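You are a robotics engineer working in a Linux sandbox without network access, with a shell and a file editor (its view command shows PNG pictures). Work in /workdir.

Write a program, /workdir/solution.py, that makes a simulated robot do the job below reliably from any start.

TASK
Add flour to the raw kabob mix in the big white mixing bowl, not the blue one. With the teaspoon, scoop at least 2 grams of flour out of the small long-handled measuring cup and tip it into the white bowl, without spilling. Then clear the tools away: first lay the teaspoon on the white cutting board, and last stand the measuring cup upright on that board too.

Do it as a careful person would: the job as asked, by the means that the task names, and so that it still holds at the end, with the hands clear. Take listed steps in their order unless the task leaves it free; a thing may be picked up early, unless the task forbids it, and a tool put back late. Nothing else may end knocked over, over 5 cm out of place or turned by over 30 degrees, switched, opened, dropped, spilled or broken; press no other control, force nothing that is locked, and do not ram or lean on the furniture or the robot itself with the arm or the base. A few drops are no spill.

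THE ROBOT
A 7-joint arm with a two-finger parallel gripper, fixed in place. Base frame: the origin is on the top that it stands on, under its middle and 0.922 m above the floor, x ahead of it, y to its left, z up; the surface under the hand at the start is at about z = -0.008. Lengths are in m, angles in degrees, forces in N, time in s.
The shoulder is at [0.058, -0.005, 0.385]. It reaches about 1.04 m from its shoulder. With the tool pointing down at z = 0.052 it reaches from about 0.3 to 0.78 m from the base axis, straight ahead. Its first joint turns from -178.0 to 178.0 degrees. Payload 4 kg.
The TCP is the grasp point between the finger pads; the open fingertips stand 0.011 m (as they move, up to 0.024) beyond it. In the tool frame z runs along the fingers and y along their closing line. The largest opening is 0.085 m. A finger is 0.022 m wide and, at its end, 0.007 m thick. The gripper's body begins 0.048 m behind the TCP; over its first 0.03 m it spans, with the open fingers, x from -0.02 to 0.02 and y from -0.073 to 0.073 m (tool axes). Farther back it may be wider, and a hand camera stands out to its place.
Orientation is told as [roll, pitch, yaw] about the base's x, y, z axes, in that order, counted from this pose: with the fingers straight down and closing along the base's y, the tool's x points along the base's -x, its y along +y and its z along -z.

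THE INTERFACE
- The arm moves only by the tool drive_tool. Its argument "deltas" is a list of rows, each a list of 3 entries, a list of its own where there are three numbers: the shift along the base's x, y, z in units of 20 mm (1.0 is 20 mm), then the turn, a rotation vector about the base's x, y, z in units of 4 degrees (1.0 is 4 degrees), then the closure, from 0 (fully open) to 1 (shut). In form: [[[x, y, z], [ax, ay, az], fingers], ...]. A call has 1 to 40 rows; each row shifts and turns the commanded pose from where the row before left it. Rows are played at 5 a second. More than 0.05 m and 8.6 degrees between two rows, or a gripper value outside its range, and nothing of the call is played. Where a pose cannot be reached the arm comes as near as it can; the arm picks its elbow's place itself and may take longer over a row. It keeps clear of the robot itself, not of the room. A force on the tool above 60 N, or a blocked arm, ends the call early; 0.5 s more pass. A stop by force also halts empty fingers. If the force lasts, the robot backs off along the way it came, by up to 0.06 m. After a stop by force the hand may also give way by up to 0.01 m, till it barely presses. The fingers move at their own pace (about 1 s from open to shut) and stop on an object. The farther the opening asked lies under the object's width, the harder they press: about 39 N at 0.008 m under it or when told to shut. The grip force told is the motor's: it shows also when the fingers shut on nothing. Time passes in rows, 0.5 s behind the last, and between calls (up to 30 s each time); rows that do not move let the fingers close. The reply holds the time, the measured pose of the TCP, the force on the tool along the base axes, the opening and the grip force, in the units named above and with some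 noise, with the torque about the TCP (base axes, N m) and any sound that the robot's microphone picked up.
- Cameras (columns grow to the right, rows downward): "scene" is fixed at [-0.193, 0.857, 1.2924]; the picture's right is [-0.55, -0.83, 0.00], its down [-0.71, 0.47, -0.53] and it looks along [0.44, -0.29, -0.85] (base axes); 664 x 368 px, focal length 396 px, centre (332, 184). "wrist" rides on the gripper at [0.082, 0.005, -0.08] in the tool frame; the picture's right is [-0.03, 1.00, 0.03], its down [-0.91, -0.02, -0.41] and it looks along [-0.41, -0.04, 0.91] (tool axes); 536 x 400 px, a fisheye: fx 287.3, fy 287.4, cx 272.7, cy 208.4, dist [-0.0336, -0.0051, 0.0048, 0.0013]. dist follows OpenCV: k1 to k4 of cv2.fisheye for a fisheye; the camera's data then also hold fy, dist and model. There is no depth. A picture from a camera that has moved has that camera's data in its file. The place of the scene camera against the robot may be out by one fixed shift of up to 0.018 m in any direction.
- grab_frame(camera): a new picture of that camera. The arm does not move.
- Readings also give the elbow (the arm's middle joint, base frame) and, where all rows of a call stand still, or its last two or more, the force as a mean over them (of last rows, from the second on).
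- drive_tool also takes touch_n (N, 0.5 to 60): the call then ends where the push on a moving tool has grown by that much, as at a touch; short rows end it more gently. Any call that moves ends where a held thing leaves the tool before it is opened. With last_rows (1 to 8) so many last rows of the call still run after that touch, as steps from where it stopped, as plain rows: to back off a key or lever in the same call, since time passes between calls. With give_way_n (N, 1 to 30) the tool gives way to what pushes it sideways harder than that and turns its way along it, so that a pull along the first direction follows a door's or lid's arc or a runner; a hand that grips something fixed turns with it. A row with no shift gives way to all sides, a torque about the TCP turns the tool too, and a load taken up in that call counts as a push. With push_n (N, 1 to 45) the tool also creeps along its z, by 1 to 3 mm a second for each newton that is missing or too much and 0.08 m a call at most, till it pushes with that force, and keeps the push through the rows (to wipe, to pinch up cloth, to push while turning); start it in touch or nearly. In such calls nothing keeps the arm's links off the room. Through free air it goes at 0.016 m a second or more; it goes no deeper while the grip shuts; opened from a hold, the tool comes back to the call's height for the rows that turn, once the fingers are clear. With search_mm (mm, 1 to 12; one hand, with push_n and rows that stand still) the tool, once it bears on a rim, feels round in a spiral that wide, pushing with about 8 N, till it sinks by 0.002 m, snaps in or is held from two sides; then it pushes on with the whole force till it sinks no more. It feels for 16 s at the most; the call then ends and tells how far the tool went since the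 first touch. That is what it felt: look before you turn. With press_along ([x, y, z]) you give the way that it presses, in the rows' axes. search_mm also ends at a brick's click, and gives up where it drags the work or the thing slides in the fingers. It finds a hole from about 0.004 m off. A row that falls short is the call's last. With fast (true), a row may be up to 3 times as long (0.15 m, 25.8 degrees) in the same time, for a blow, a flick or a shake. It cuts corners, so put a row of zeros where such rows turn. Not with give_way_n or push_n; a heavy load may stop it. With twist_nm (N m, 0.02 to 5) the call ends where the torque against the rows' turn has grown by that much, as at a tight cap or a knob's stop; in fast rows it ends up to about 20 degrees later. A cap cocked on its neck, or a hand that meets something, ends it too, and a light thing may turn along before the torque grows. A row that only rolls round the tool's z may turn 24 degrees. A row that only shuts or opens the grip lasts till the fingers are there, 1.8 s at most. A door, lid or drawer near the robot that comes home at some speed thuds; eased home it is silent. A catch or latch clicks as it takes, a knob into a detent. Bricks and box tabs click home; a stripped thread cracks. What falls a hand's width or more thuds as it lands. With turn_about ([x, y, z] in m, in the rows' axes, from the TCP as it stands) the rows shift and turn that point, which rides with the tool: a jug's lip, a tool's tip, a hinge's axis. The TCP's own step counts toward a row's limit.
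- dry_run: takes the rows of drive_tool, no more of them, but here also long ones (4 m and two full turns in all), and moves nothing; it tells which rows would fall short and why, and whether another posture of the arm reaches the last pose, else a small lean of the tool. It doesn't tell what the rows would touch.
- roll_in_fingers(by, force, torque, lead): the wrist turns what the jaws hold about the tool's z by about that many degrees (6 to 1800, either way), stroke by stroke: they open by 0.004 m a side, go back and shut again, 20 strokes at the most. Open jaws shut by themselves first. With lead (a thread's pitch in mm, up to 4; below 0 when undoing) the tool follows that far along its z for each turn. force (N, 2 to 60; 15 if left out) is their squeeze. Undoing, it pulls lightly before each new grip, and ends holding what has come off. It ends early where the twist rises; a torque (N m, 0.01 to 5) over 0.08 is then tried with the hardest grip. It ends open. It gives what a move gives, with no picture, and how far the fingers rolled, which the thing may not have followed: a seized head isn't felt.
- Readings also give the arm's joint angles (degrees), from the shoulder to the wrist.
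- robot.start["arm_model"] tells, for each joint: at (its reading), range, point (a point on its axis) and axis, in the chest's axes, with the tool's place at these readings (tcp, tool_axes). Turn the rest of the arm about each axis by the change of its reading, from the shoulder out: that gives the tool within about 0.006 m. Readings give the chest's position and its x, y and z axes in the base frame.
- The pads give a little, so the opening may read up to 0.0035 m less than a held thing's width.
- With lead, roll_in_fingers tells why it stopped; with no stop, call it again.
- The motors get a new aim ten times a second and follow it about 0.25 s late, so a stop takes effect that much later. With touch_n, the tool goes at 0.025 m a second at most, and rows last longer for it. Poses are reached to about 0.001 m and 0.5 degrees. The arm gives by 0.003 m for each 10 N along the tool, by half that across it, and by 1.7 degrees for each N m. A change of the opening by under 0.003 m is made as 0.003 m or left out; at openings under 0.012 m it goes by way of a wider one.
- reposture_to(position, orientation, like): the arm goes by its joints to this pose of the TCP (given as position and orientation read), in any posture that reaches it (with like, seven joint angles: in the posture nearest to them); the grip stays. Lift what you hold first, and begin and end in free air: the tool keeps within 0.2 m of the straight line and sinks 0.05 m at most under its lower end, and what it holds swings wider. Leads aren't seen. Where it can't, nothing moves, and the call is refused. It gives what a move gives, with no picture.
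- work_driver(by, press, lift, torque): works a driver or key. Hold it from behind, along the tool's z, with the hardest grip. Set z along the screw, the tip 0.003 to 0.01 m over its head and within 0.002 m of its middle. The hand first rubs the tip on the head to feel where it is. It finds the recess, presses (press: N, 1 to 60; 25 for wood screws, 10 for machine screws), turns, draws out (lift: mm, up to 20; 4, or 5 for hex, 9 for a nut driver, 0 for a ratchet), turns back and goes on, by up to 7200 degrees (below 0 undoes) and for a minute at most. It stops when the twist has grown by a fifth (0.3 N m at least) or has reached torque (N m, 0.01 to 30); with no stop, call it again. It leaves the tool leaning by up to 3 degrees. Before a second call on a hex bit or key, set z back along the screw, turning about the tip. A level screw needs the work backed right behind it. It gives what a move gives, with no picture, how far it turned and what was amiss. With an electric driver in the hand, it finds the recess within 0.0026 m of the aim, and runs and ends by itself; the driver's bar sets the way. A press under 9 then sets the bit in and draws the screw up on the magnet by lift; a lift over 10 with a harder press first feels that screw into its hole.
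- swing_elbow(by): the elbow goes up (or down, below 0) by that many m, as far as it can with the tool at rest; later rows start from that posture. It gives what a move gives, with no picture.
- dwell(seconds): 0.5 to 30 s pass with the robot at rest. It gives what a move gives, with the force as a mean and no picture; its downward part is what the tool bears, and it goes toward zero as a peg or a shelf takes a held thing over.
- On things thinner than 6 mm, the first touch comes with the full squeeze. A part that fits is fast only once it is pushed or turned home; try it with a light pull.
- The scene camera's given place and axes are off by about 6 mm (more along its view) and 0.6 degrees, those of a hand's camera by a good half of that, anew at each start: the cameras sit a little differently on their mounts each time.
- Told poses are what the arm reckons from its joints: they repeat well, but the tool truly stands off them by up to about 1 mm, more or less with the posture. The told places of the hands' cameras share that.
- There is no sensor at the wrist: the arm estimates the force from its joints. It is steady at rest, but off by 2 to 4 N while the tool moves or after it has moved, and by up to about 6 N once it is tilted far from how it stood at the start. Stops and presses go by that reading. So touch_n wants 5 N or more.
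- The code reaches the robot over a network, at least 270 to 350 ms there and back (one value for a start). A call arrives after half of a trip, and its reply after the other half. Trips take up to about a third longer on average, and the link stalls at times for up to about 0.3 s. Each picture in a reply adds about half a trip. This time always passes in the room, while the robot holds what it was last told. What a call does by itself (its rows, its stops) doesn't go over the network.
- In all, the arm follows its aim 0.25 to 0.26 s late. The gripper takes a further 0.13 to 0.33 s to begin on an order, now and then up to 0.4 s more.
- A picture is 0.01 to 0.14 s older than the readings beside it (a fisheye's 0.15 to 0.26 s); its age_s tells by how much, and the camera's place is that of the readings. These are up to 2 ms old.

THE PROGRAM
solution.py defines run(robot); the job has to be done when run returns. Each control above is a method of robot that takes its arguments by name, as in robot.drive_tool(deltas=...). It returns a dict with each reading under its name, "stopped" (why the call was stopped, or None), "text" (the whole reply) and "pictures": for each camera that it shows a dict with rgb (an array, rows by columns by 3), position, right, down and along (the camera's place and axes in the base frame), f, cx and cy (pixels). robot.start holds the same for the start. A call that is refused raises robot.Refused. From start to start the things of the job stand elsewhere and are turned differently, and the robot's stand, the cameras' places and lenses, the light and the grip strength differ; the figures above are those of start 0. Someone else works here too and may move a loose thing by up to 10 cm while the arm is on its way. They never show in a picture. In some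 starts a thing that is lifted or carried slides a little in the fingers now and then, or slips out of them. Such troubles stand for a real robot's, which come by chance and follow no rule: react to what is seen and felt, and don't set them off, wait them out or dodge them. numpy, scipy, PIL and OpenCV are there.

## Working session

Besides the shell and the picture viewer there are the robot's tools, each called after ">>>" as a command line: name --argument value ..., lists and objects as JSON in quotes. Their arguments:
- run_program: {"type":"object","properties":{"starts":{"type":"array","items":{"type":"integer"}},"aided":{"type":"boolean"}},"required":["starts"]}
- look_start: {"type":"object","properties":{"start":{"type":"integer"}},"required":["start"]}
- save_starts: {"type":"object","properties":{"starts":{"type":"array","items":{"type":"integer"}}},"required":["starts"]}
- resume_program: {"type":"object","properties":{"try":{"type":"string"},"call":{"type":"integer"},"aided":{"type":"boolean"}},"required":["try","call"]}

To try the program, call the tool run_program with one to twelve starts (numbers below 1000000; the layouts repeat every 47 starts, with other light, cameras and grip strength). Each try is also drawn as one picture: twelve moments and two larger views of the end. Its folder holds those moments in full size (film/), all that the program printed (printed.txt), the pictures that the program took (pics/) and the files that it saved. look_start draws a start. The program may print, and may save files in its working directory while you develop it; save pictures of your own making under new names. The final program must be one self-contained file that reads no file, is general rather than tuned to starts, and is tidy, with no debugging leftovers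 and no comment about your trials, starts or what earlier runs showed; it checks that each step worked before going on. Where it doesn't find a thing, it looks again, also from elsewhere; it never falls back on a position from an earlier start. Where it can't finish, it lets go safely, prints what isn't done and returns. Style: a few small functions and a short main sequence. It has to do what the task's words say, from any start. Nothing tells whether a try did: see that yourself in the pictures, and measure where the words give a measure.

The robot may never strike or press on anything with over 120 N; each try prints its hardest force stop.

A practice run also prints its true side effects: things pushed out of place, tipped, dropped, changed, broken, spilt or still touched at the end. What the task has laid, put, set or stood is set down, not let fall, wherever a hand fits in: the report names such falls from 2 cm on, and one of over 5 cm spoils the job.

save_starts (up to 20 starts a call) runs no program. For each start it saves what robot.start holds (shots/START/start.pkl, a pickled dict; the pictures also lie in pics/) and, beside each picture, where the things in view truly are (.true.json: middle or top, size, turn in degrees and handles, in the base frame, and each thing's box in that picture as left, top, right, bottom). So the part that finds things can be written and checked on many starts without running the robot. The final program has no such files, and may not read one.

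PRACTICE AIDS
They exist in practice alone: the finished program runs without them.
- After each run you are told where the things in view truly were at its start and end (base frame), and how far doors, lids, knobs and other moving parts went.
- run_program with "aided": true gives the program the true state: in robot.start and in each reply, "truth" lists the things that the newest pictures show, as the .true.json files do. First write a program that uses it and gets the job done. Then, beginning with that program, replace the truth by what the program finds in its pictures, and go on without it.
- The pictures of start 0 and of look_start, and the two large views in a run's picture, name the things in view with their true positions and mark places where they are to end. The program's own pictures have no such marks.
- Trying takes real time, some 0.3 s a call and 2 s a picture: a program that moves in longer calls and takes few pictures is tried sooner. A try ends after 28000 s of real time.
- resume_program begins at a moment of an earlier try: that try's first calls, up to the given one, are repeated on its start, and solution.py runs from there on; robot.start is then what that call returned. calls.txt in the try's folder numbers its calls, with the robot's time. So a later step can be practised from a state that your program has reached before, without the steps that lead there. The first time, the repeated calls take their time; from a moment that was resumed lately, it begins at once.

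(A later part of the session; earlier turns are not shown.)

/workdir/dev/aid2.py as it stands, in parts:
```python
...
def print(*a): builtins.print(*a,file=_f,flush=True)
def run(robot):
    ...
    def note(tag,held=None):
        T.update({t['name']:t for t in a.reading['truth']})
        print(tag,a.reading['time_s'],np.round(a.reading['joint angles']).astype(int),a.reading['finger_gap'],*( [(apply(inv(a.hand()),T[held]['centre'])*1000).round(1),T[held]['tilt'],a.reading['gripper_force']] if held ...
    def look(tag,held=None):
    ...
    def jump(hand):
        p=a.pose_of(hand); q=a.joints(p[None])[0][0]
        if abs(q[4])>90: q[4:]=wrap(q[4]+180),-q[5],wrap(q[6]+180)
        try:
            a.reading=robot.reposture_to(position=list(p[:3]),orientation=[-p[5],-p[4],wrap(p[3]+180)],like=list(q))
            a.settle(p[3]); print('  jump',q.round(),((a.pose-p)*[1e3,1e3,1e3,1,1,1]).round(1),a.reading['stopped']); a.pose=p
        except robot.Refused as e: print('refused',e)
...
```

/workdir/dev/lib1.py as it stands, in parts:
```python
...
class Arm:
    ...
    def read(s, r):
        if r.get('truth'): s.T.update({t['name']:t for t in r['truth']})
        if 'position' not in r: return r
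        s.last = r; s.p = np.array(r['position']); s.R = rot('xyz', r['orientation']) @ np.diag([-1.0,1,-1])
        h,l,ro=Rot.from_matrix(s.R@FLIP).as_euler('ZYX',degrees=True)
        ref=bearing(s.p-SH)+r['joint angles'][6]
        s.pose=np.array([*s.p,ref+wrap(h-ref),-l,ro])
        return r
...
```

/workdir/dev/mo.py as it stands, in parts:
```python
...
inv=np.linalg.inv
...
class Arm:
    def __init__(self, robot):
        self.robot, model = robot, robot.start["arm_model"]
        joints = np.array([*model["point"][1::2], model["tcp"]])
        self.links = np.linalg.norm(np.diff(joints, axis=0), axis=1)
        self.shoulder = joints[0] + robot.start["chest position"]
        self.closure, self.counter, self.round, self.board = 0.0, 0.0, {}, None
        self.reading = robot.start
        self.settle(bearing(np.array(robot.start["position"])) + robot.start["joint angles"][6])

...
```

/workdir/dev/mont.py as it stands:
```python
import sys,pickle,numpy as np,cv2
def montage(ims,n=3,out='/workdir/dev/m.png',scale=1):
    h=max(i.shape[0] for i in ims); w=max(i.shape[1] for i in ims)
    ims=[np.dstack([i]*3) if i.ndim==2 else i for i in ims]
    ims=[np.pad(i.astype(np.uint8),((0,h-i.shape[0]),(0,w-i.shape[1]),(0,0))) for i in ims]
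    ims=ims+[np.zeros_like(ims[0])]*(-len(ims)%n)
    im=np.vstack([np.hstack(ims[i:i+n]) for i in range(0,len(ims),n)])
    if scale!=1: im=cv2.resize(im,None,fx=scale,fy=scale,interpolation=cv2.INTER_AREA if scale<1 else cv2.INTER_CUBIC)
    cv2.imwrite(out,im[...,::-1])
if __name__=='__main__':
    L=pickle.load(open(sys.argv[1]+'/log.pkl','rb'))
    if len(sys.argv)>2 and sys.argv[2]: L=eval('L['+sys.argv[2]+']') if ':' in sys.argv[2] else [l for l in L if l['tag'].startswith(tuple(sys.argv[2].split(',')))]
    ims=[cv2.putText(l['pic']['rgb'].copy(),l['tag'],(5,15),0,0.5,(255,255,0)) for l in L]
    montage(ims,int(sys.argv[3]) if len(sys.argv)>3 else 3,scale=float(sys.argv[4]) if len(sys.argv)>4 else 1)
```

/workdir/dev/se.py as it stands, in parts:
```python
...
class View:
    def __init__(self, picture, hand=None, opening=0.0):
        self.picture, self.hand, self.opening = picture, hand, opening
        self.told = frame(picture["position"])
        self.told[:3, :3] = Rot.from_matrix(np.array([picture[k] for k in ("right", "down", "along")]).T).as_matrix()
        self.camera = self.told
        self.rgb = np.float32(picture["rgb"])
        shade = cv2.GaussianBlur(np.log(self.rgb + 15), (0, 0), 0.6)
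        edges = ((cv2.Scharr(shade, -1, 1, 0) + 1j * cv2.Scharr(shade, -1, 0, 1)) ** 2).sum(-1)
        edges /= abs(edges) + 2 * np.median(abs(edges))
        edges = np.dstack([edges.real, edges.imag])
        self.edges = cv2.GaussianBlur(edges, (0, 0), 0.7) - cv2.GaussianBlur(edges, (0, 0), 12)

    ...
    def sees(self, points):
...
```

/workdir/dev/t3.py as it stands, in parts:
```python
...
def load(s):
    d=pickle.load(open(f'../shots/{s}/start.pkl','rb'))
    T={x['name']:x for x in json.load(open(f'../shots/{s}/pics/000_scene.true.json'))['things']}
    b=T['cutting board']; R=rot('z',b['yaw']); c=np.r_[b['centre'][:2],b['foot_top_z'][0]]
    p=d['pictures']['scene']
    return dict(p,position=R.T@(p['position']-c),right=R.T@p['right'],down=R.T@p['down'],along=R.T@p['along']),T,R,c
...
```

```bash
cd /workdir/dev && cat > p1.py <<'E'
"""Spoons flour from the measuring cup into the white bowl, then puts the teaspoon and the cup on the cutting board.

Frames are 4 x 4 arrays, or whole arrays of them where many ways are weighed at once. Lengths are in m, angles in degrees.
The hand's x points to its camera and its z to the wrist. The spoon's x points to its tip, the cup's along its handle.
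The board's x points to the work space beside it and its y away from the robot.
"""
from itertools import product

import cv2
import numpy as np
from numpy.linalg import inv, norm
from scipy import ndimage
from scipy.optimize import least_squares
from scipy.spatial.transform import Rotation


class Trouble(Exception):
    """A step did not work."""


# ---------------------------------------------------------------- geometry

UP = np.array([0.0, 0.0, 1.0])


def wrap(angle):
    return (angle + 180) % 360 - 180


def unit(angle):
    return np.array([np.cos(np.radians(angle)), np.sin(np.radians(angle)), 0.0])


def bearing(vectors):
    return np.degrees(np.arctan2(vectors[..., 1], vectors[..., 0]))


def frame(x=0, y=0, z=0, heading=0, pitch=0, roll=0):
    numbers = np.stack(np.broadcast_arrays(x, y, z, heading, pitch, roll), -1)
    rows = numbers.reshape(-1, 6)
    frames = np.tile(np.eye(4), (len(rows), 1, 1))
    frames[:, :3, :3] = Rotation.from_euler("ZYX", rows[:, 3:], degrees=True).as_matrix()
    frames[:, :3, 3] = rows[:, :3]
    return frames.reshape(*numbers.shape[:-1], 4, 4)


def apply(frames, points):
    return np.asarray(points) @ frames[..., :3, :3].swapaxes(-1, -2) + frames[..., None, :3, 3]


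def choices(*ranges):
    """Every combination of the values, as one column for each range."""
    return np.array(list(product(*ranges)), float).T[..., None]


def grid(base, xs, ys, step):
    x, y = np.meshgrid(np.arange(*xs, step), np.arange(*ys, step))
    return apply(base, np.dstack([x, y, 0 * x]))


E
cat > p2.py <<'E'
# ---------------------------------------------------------------- sight

def both_sides(corners, count):
    """Evenly spaced points along a line of corners (mm) on a thing's right, and along its mirror image."""
    corners = np.array(corners) / 1000
    along = np.r_[0, np.cumsum(norm(np.diff(corners, axis=0), axis=1))]
    side = np.array([np.interp(np.linspace(0, along[-1], count), along, c) for c in corners.T]).T
    return [side, side[::-1] * [1, -1, 1]]


def rim(radius, height, count):
    return both_sides([radius * unit(angle) + height * UP for angle in range(-176, 0, 4)], count)


SPOON = (both_sides([[26, -3.5, 12], [29, -7.5, 11.5], [34, -11, 11], [40, -13.2, 11], [47, -13.6, 11], [54, -12.6, 11],
                     [61, -10, 11], [66, -6.5, 11], [69, -2.5, 11]], 20)
         + both_sides([[-70, -1, 2], [-68, -3, 2], [-64, -4.4, 2], [-50, -4.4, 2], [-30, -3.7, 5.5], [-10, -2.8, 10],
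                       [10, -2, 13.5], [20, -2, 13]], 28))
CUP = rim(34.5, 43, 24) + both_sides([[40, -8.5, 43], [96, -10.5, 43], [102, -8, 43], [105, -3, 43]], 16)
BOWL = rim(126, 114, 40)


class View:
    """One picture, with its camera's place and the part of it that the hand and its load leave clear."""

    def __init__(self, picture, mount=np.eye(4), hidden=()):
        self.picture, self.rgb, self.edge_maps = picture, np.float32(picture["rgb"]), {}
        self.told = frame(*picture["position"])
        self.told[:3, :3] = np.array([picture[axis] for axis in ("right", "down", "along")]).T
        self.camera = self.told @ mount
        height, width, _ = self.rgb.shape
        self.clear = np.pad(np.ones((height - 6, width - 6), np.float32), 3)
        if picture.get("model") == "fisheye":
            self.clear *= cv2.circle(0 * self.clear, (width // 2, height // 2), width // 2, 1, -1)
        for corners in hidden:
            cv2.fillConvexPoly(self.clear, cv2.convexHull(np.int32(self.project(corners))), 0)

    def project(self, points):
        local, lens = apply(inv(self.camera), points), self.picture
        off = np.hypot(local[..., :1], local[..., 1:2]) + 1e-9
        angle = np.minimum(np.arctan2(off, local[..., 2:]), 1.5)
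        bent = angle * np.polyval([*lens["dist"][::-1], 1], angle ** 2) if lens.get("model") == "fisheye" else np.tan(angle)
        return np.float32(local[..., :2] / off * bent * [lens["f"], lens.get("fy", lens["f"])] + [lens["cx"], lens["cy"]])

    def edges(self, blur):
        """Edge directions as vectors at twice their angle, so that light on dark counts like dark on light."""
        if blur not in self.edge_maps:
            shade = cv2.GaussianBlur(np.log(self.rgb + 15), (0, 0), blur)
            edges = ((cv2.Scharr(shade, -1, 1, 0) + 1j * cv2.Scharr(shade, -1, 0, 1)) ** 2).sum(-1)
            edges /= abs(edges) + 2 * np.median(abs(edges)) + 1e-9
            edges = np.dstack([edges.real, edges.imag])
            self.edge_maps[blur] = cv2.GaussianBlur(edges, (0, 0), blur) - cv2.GaussianBlur(edges, (0, 0), 12 * blur)
        return self.edge_maps[blur]

    def colours(self, points):
        """The colours at a grid of points, and which of the points are in sight."""
        pixels = self.project(points)
        return sample(self.rgb, pixels), sample(self.clear, pixels) > 0.5


def sample(image, pixels):
    return cv2.remap(image, pixels, None, cv2.INTER_LINEAR)


def support(views, points, directions, blur):
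    """How well the views show edges through the points along the directions, and which points any of them sees."""
    total = count = 0
    for view in views:
        pixels = view.project(points)
        way = (view.project(points + 0.002 * directions) - pixels) @ [1, 1j]
        seen = sample(view.clear, pixels)
        total = total - seen * (sample(view.edges(blur), pixels) @ [1, 1j] * np.exp(-2j * np.angle(way))).real
        count = count + seen
    return total / np.maximum(count, min(len(views), 2.5)), count > 0


def verdict(parts):
    """One score from those of an outline's parts: the weakest counts as much as all together."""
    return (np.min(parts, 0) + np.mean(parts, 0)) / 2


def search(views, shape, zone, headings, blur):
    """The likeliest frames of an outline in a level zone (frame, x range, y range)."""
    base, step, layer = zone[0], 0.002 * blur, 0.004
    places, points = grid(*zone, step), np.concatenate(shape)
    heights = points[0, 2] + np.round((points[:, 2] - points[0, 2]) / layer) * layer
    slopes = np.concatenate([bearing(np.gradient(part, axis=0)) for part in shape])
    pad, (rows, columns, _) = int(norm(points, axis=1).max() / step) + 2, places.shape
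    fields = {z: [np.pad(np.float32(support(views, places + z * UP, base[:3, :3] @ unit(angle), blur)[0]), pad)
                  for angle in (0, 45)] for z in set(heights)}
    scores = []
    for heading in headings:
        cells = np.round(apply(frame(heading=heading), points) / step).astype(int) + pad
        votes = (sum(float(share) * field[j:j + rows, i:i + columns] for share, field in zip(unit(2 * (slope + heading)), fields[z]))
                 for (i, j, _), z, slope in zip(cells, heights, slopes))
        scores.append(verdict([sum(next(votes) for _ in part) / len(part) for part in shape]))
    best, turn = np.max(scores, 0), bearing(base[:, 0]) + np.array(headings)[np.argmax(scores, 0)]
    peaks = map(tuple, np.argwhere(best == ndimage.maximum_filter(best, int(0.02 / step))))
    return [frame(*places[peak], turn[peak]) for peak in sorted(peaks, key=lambda peak: -best[peak])[:5]]


def fit(views, shape, start, size, spread, blurs):
    """Shifts, turns and scales an outline (seven spreads, in its own axes) onto edges. Returns score, frame and size."""
    random, middle, cover = np.random.default_rng(0), np.zeros(7), np.eye(7)
    for blur in np.repeat(blurs, 12 // len(blurs)):
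        trials = np.r_[[middle], random.multivariate_normal(middle, cover, 400)]
        *numbers, growth = (trials * spread).T
        frames, sizes, parts = start @ frame(*numbers), size + growth, []
        for part in shape:
            ahead = np.gradient(part, axis=0)
            ahead = apply(frames, ahead / norm(ahead, axis=1, keepdims=True)) - frames[:, None, :3, 3]
            votes, seen = support(views, apply(frames, part * sizes[:, None, None]), ahead, blur)
            parts.append(votes.sum(1) / np.maximum(seen.sum(1), 0.6 * len(part)))
        scores = verdict(parts)
        elite = np.argsort(0.004 * (trials ** 2).sum(1) - scores)[:25]
        middle, cover = trials[elite].mean(0), 0.8 * np.cov(trials[elite].T) + 0.2 * cover
    return scores[elite[0]], frames[elite[0]], sizes[elite[0]]


def find_board(views, zone):
    """The frame of the pale rectangle that carries green and red vegetables, or None."""
    step = 0.006
    points = grid(*zone, step)
    colours, seen = map(np.array, zip(*(view.colours(points) for view in views)))
    rgb = np.float32((colours * seen[..., None]).sum(0) / np.maximum(seen.sum(0), 1)[..., None])
    red, green, blue = np.moveaxis(rgb + 10, -1, 0)
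    greens = np.float32((green > 1.1 * red) & (green > 1.8 * blue))
    reds = np.float32((red > 2.6 * green) & (red > 130))
    pale = np.maximum(np.clip((rgb.min(-1) - 50) / 50, 0, 1), np.maximum(greens, reds))
    food = np.minimum(cv2.blur(greens, (41, 41)) / 0.05, 1) * np.minimum(cv2.blur(reds, (61, 61)) / 0.005, 1)
    best, board = 0.15, None
    for heading in range(0, 180, 2):
        local = abs(grid(frame(heading=-heading), (-0.3, 0.301), (-0.3, 0.301), step))
        beyond = (local[..., :2] - [0.206, 0.165]).max(-1)
        inner, outer = (beyond < 0) & (beyond > -0.05), (beyond > 0) & (beyond < 0.04)
        score = cv2.filter2D(pale, -1, inner / inner.sum() - outer / outer.sum()) * food
        if score.max() > best:
            best, board = score.max(), frame(*points.reshape(-1, 3)[score.argmax()], bearing(zone[0][:, 0]) + heading)
    if board is not None and inv(board)[1, 3] > 0:
        board = board @ frame(heading=180)
    return board


def calibrate(views, points):
    """How the hand's camera sits on its mount, and the counter's height, from the counter's grain at a grid of points."""
    sift, found, pairs = cv2.SIFT_create(2500, contrastThreshold=0.01), [], []
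    for view in views:
        rgb, seen = view.colours(points)
        keys, marks = sift.detectAndCompute(np.uint8(rgb.mean(-1)), np.uint8(seen))
        if len(keys) < 20:
            continue
        places = points[0, 0] + np.array([key.pt for key in keys]) @ (points[[0, 1], [1, 0]] - points[0, 0])
        for other, other_places, other_marks in found:
            matches = cv2.BFMatcher(crossCheck=True).match(marks, other_marks)
            both = np.array([(places[match.queryIdx], other_places[match.trainIdx]) for match in matches])
            both = both[norm(both[:, 0] - both[:, 1], axis=1) < 0.025]
            pairs.append([(v, apply(inv(v.told), both[:, i])) for i, v in enumerate((view, other))])
        found.append((view, places, marks))
    if sum(len(pair[0][1]) for pair in pairs) < 50:
        raise Trouble("too little of the counter is seen")

    def land(view, rays, guess):
        camera = view.told @ frame(*guess[:3] / 1000, *guess[3:6] / 10)
        rays = rays @ camera[:3, :3].T
        return 1000 * (camera[:2, 3] + rays[:, :2] * (guess[6] / 1000 - camera[2, 3]) / rays[:, 2:])

    def misfit(guess):
        return np.concatenate([(land(*a, guess) - land(*b, guess)).ravel() for a, b in pairs] + [guess[:6] / 100] * 2000)

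    guess = np.zeros(7)
    for tolerance in (4, 0.5):
        guess = least_squares(misfit, guess, loss="cauchy", f_scale=tolerance).x
    return frame(*guess[:3] / 1000, *guess[3:6] / 10), guess[6] / 1000


E
cat > t7.py <<'E'
exec(open('p1.py').read()+open('p2.py').read())
import pickle,glob,sys,time
np.set_printoptions(precision=3,suppress=True,linewidth=200)
from mont import montage
def fingers(hand,gap):
    h=gap/2
    return [apply(hand,[[x,side*y,z] for x in (-w,w) for y,z in prof]) for side in (1,-1) for w,prof in ((.013,[(h-.002,-.025),(h+.01,-.025),(h-.002,.02),(h+.016,.02)]),(.021,[(h-.004,.012),(h+.02,.012),(0,.05),(.078,.055),(0,.09),(.078,.09)]))]
def truth(l,n):
    t=l['truth'][n]; return t
if __name__=='__main__':
    L=pickle.load(open('../runs/009_start3/log.pkl','rb')); ims=[]
    for l in L:
        if l['tag'] in('cup','pre','down','over'):
            v=View(l['pic'],hidden=fingers(l['hand'],l['gap'])); ims.append(np.clip((v.rgb+25)*(1+np.array([1,0,0])*(1-v.clear[...,None])),0,255))
    montage(ims,2)
E
python3 t7.py
```

```text
(no output)
```

View /workdir/dev/m.png

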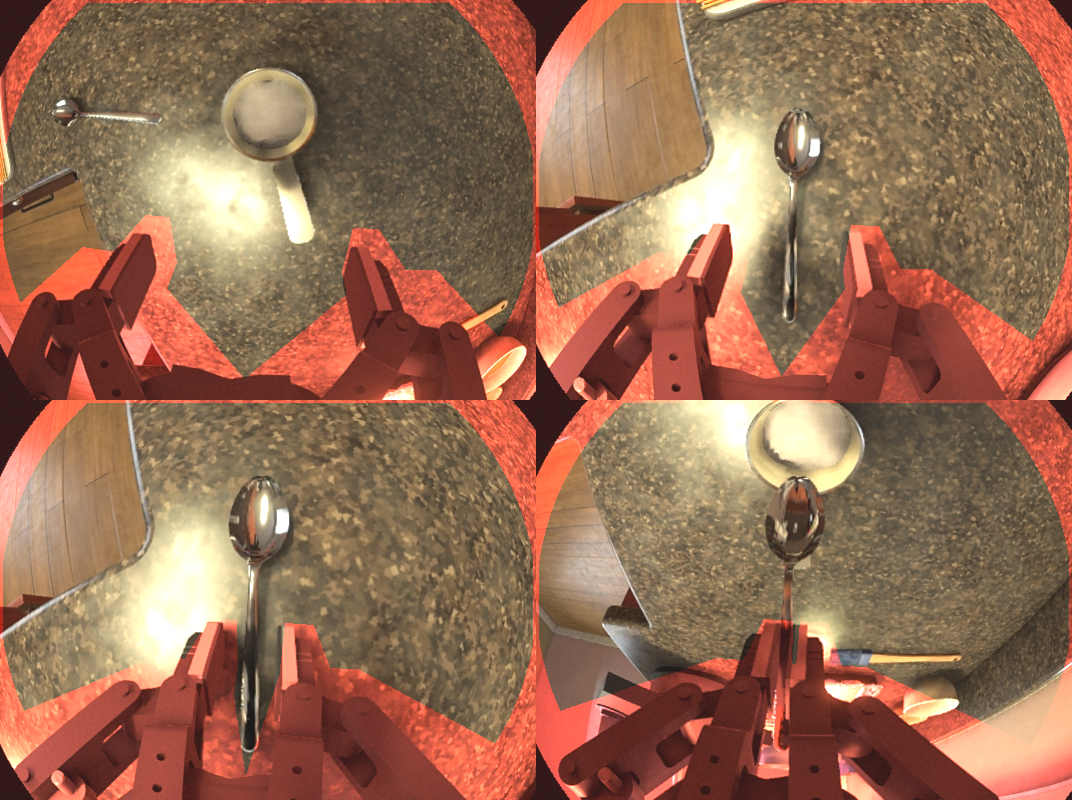

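```bash
cd /workdir/dev && cat > p3.py <<'E'
# ---------------------------------------------------------------- motion

OPEN = 0.085
CRUISE = 0.21
# Balls (x, y, z, radius) that enclose the hand and its camera.
HAND = np.array([[0, 0, 0.02, 0.025], [0, 0.04, 0.06, 0.03], [0, -0.04, 0.06, 0.03], [0, 0, 0.11, 0.045],
                 [0.08, 0, 0.09, 0.03], [0.02, 0, 0.17, 0.07], [0, 0, 0.24, 0.05], [0, 0, 0.31, 0.06]])


class Arm:
    """Moves the hand within the arm's limits, clear of the furniture and of the round things that stand about."""

    def __init__(self, robot):
        model = robot.start["arm_model"]
        joints = np.array([*model["point"][1::2], model["tcp"]])
        self.links = norm(np.diff(joints, axis=0), axis=1)
        self.shoulder = joints[0] + robot.start["chest position"]
        self.robot, self.reading, self.closure = robot, robot.start, 0.0
        self.aim, self.counter, self.obstacles = self.hand, None, []

    @property
    def hand(self):
        roll, pitch, yaw = self.reading["orientation"]
        return frame(*self.reading["position"], yaw + 180, -pitch, -roll)

    @property
    def gap(self):
        return self.reading["finger_gap"]

    def outward(self, place):
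        return bearing(place[:3, 3] - self.shoulder)

    def wrist(self, hands):
        """The wrist's place and the hand's angles, with the heading counted the way the last joint can turn."""
        place = hands[..., :3, 3] + hands[..., :3, 2] * self.links[2]
        out = bearing(place - self.shoulder)
        angles = [out + wrap(bearing(hands[..., 0]) - out), -np.degrees(np.arcsin(hands[..., 2, 0])), bearing(hands[..., 2, 2:0:-1])]
        return np.concatenate([place, np.stack(angles, -1)], -1)

    def between(self, first, last, count):
        way = np.linspace(self.wrist(first), self.wrist(last), count + 1, axis=-2)[..., 1:, :]
        return frame(*np.moveaxis(way, -1, 0)) @ frame(z=-self.links[2])

    def posture(self, hands):
        """The seven joint angles with the elbow up, and the wrist's distance from the shoulder."""
        upper, fore, _ = self.links
        wrist = self.wrist(hands)[..., :3] - self.shoulder
        span, swing = norm(wrist, axis=-1), bearing(wrist)
        elbow = np.arccos(np.clip((span ** 2 - upper ** 2 - fore ** 2) / (2 * upper * fore), -1, 1))
        lift = np.degrees(np.arccos(wrist[..., 2] / span) - np.arctan2(fore * np.sin(elbow), upper + fore * np.cos(elbow)))
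        rest = inv(frame(heading=swing, pitch=lift + np.degrees(elbow))) @ hands @ frame(pitch=180)
        roll = wrap(2 * bearing(rest[..., 2])) / 2
        rest = frame(heading=-roll) @ rest
        bend, twist = bearing(rest[..., [2, 0], 2]), bearing(rest[..., 1, [1, 0]])
        return np.array([swing, lift, 0 * span, np.degrees(elbow), -roll, bend, -twist]), span

    def room(self, hands):
        """The least margin that each hand frame leaves, with a degree of joint travel counted as some mm."""
        joints, span = self.posture(hands)
        twist = np.maximum(abs(joints[6]), abs(self.wrist(hands)[..., 3] - joints[0]))
        margins = [self.links[:2].sum() - 0.004 - span, span - 0.27, (114 - abs(joints[5])) * 0.003, (160 - twist) * 0.001]
        balls = apply(hands, HAND[:, :3])
        along, back, height = np.moveaxis(apply(inv(self.counter), balls), -1, 0)
        cupboards, sill = np.maximum(0.09 - back, 0.47 - height), 0.85 - along
        gaps = [height, cupboards, sill]
        for thing in self.obstacles:
            radius, top = norm(thing.shape[0][0, :2]) * thing.size, thing.shape[0][0, 2] * thing.size
            aside = norm(balls[..., :2] - thing.at[:2, 3], axis=-1) - radius
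            gaps.append(np.hypot(aside, np.maximum(height - top, 0)))
        return np.min(margins + [(gap - HAND[:, 3]).min(-1) for gap in gaps], 0)

    def best(self, ways, cost, least=0.0):
        """The index of the way (a row of hand frames) that is cheap, has room and keeps the wrist off its straight position."""
        room = self.room(ways).min(1)
        if room.max() <= least:
            raise Trouble("the hand has no room")
        cost = np.ravel(cost) - np.minimum(room, 0.025) + 0.0003 * np.maximum(10 - self.posture(ways)[0][5].min(1), 0)
        return np.argmin(np.where(room > least, cost, np.inf))

    def rows(self, way):
        turns = Rotation.from_matrix(way[1:, :3, :3] @ way[:-1, :3, :3].swapaxes(1, 2)).as_rotvec(degrees=True)
        return [[(shift / 0.02).tolist(), (turn / 4).tolist(), self.closure] for shift, turn in zip(np.diff(way[:, :3, 3], axis=0), turns)]

    def drive(self, *hands, shift=0.03, turn=6, **touch):
        """Goes through the hand frames in steps of that size. Returns whether a touch that was asked for ended it."""
        way = [self.aim]
        for hand in hands:
            angle = abs(self.wrist(hand) - self.wrist(way[-1]))[3:].sum()
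            way += list(self.between(way[-1], hand, int(max(norm(hand[:3, 3] - way[-1][:3, 3]) / shift, angle / turn)) + 1))
        for first in range(0, len(way) - 1, 40):
            part = np.array(way[first:first + 41])
            self.reading, self.aim = self.robot.drive_tool(deltas=self.rows(part), **touch), part[-1]
            stopped = self.reading["stopped"]
            if stopped or norm(self.hand[:3, 3] - self.aim[:3, 3]) > 0.006 or abs(self.hand - self.aim).max() > 0.06:
                self.aim = self.hand
                if touch and stopped and "force" in stopped:
                    return True
                raise Trouble(stopped or "the arm fell short")
        return False

    def aloft(self, hand):
        """The hand frame lifted over all that stands on the counter, and drawn in as far as reach and cupboards need."""
        inward, = choices(np.arange(0, 0.25, 0.01))
        share, (x, y, _) = np.linspace(0.25, 1, 4), -unit(self.outward(hand))
        ways = frame(inward * x * share, inward * y * share, max(self.counter[2, 3] + CRUISE - hand[2, 3], 0) * share) @ hand
        return ways[np.argmax(np.minimum(self.room(ways), 0.015).sum(1) - 0.05 * inward[:, 0]), -1]

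    def rise(self):
        if self.aim[2, 3] < self.counter[2, 3] + CRUISE - 0.02:
            self.drive(self.aloft(self.aim))

    def travel(self, hand):
        """Goes up, across into the elbow-up posture, and down to the hand frame."""
        self.rise()
        above = self.aloft(hand)
        heading, pitch, roll = self.wrist(above)[3:].tolist()
        try:
            self.reading = self.robot.reposture_to(position=above[:3, 3].tolist(), orientation=[-roll, -pitch, wrap(heading + 180)],
                                                   like=self.posture(above)[0].tolist())
        except self.robot.Refused:
            self.drive(above)
        else:
            self.aim = self.hand if self.reading["stopped"] else above
            if self.reading["stopped"]:
                raise Trouble(self.reading["stopped"])
        self.drive(hand)

    def lower(self, hand):
        """Goes down to the hand frame and feels for the surface there. Ends just off it."""
        self.drive(frame(z=0.008) @ hand, shift=0.012)
        for _ in range(3):
            touched = self.drive(frame(z=-0.006) @ hand, shift=0.0015, touch_n=7)
            if not touched or self.hand[2, 3] < hand[2, 3] + 0.004:
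                break
        return touched

    def grip(self, opening):
        self.closure = 1 - min(opening / OPEN, 1)
        self.reading = self.robot.drive_tool(deltas=[[[0, 0, 0], [0, 0, 0], self.closure]] * 2)

    def outline(self):
        """Corner points of the fingertips and of the links behind them."""
        half = self.gap / 2
        tip = [(half - 0.002, -0.025), (half + 0.01, -0.025), (half - 0.002, 0.02), (half + 0.016, 0.02)]
        links = [(half - 0.004, 0.012), (half + 0.02, 0.012), (0, 0.05), (0.078, 0.055), (0, 0.09), (0.078, 0.09)]
        return [apply(self.hand, [[x, side * y, z] for x in (-width, width) for y, z in corners])
                for side in (1, -1) for width, corners in ((0.013, tip), (0.021, links))]


E
cat > t8.py <<'E'
exec(open('p1.py').read()+open('p2.py').read()+open('p3.py').read())
import pickle,mo
class Fake:
    def __init__(s,n): s.start=pickle.load(open(f'../shots/{n}/start.pkl','rb'))
a=Arm(Fake(3)); b=mo.Arm(Fake(3))
for p in ([.5,.3,.1,100,-32,5],[.5,.3,.1,10,-37,0],[.6,.1,.2,-60,40,20]):
    h=frame(*p); print(a.posture(h)[0].round(1), b.joints(np.array([p],float))[0].round(1), a.wrist(h).round(3))
print(a.between(frame(.5,.3,.1,100,-32,5),frame(np.array([.5,.6]),.3,.1,10,-32,5),4).shape)
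E
python3 t8.py
```

```text
[ 16.5  54.7   0.   93.2 -48.5  45.5 123.9] [[ 16.5  54.7   0.   93.2 -48.5  45.5 123.9]] [  0.555   0.144   0.361 100.    -32.      5.   ]
[ 46.9  49.5   0.  121.8 -45.6 -30.4  10.4] [[  46.9   49.5    0.   121.8  134.4   30.4 -169.6]] [  0.317   0.268   0.347  10.    -37.      0.   ]
[-12.   51.3   0.   84.3 -48.   65.8 -26.3] [[-12.   51.3  -0.   84.3 -48.   65.8 -26.3]] [  0.602  -0.115   0.423 -60.     40.     20.   ]
(2, 4, 4, 4)
```

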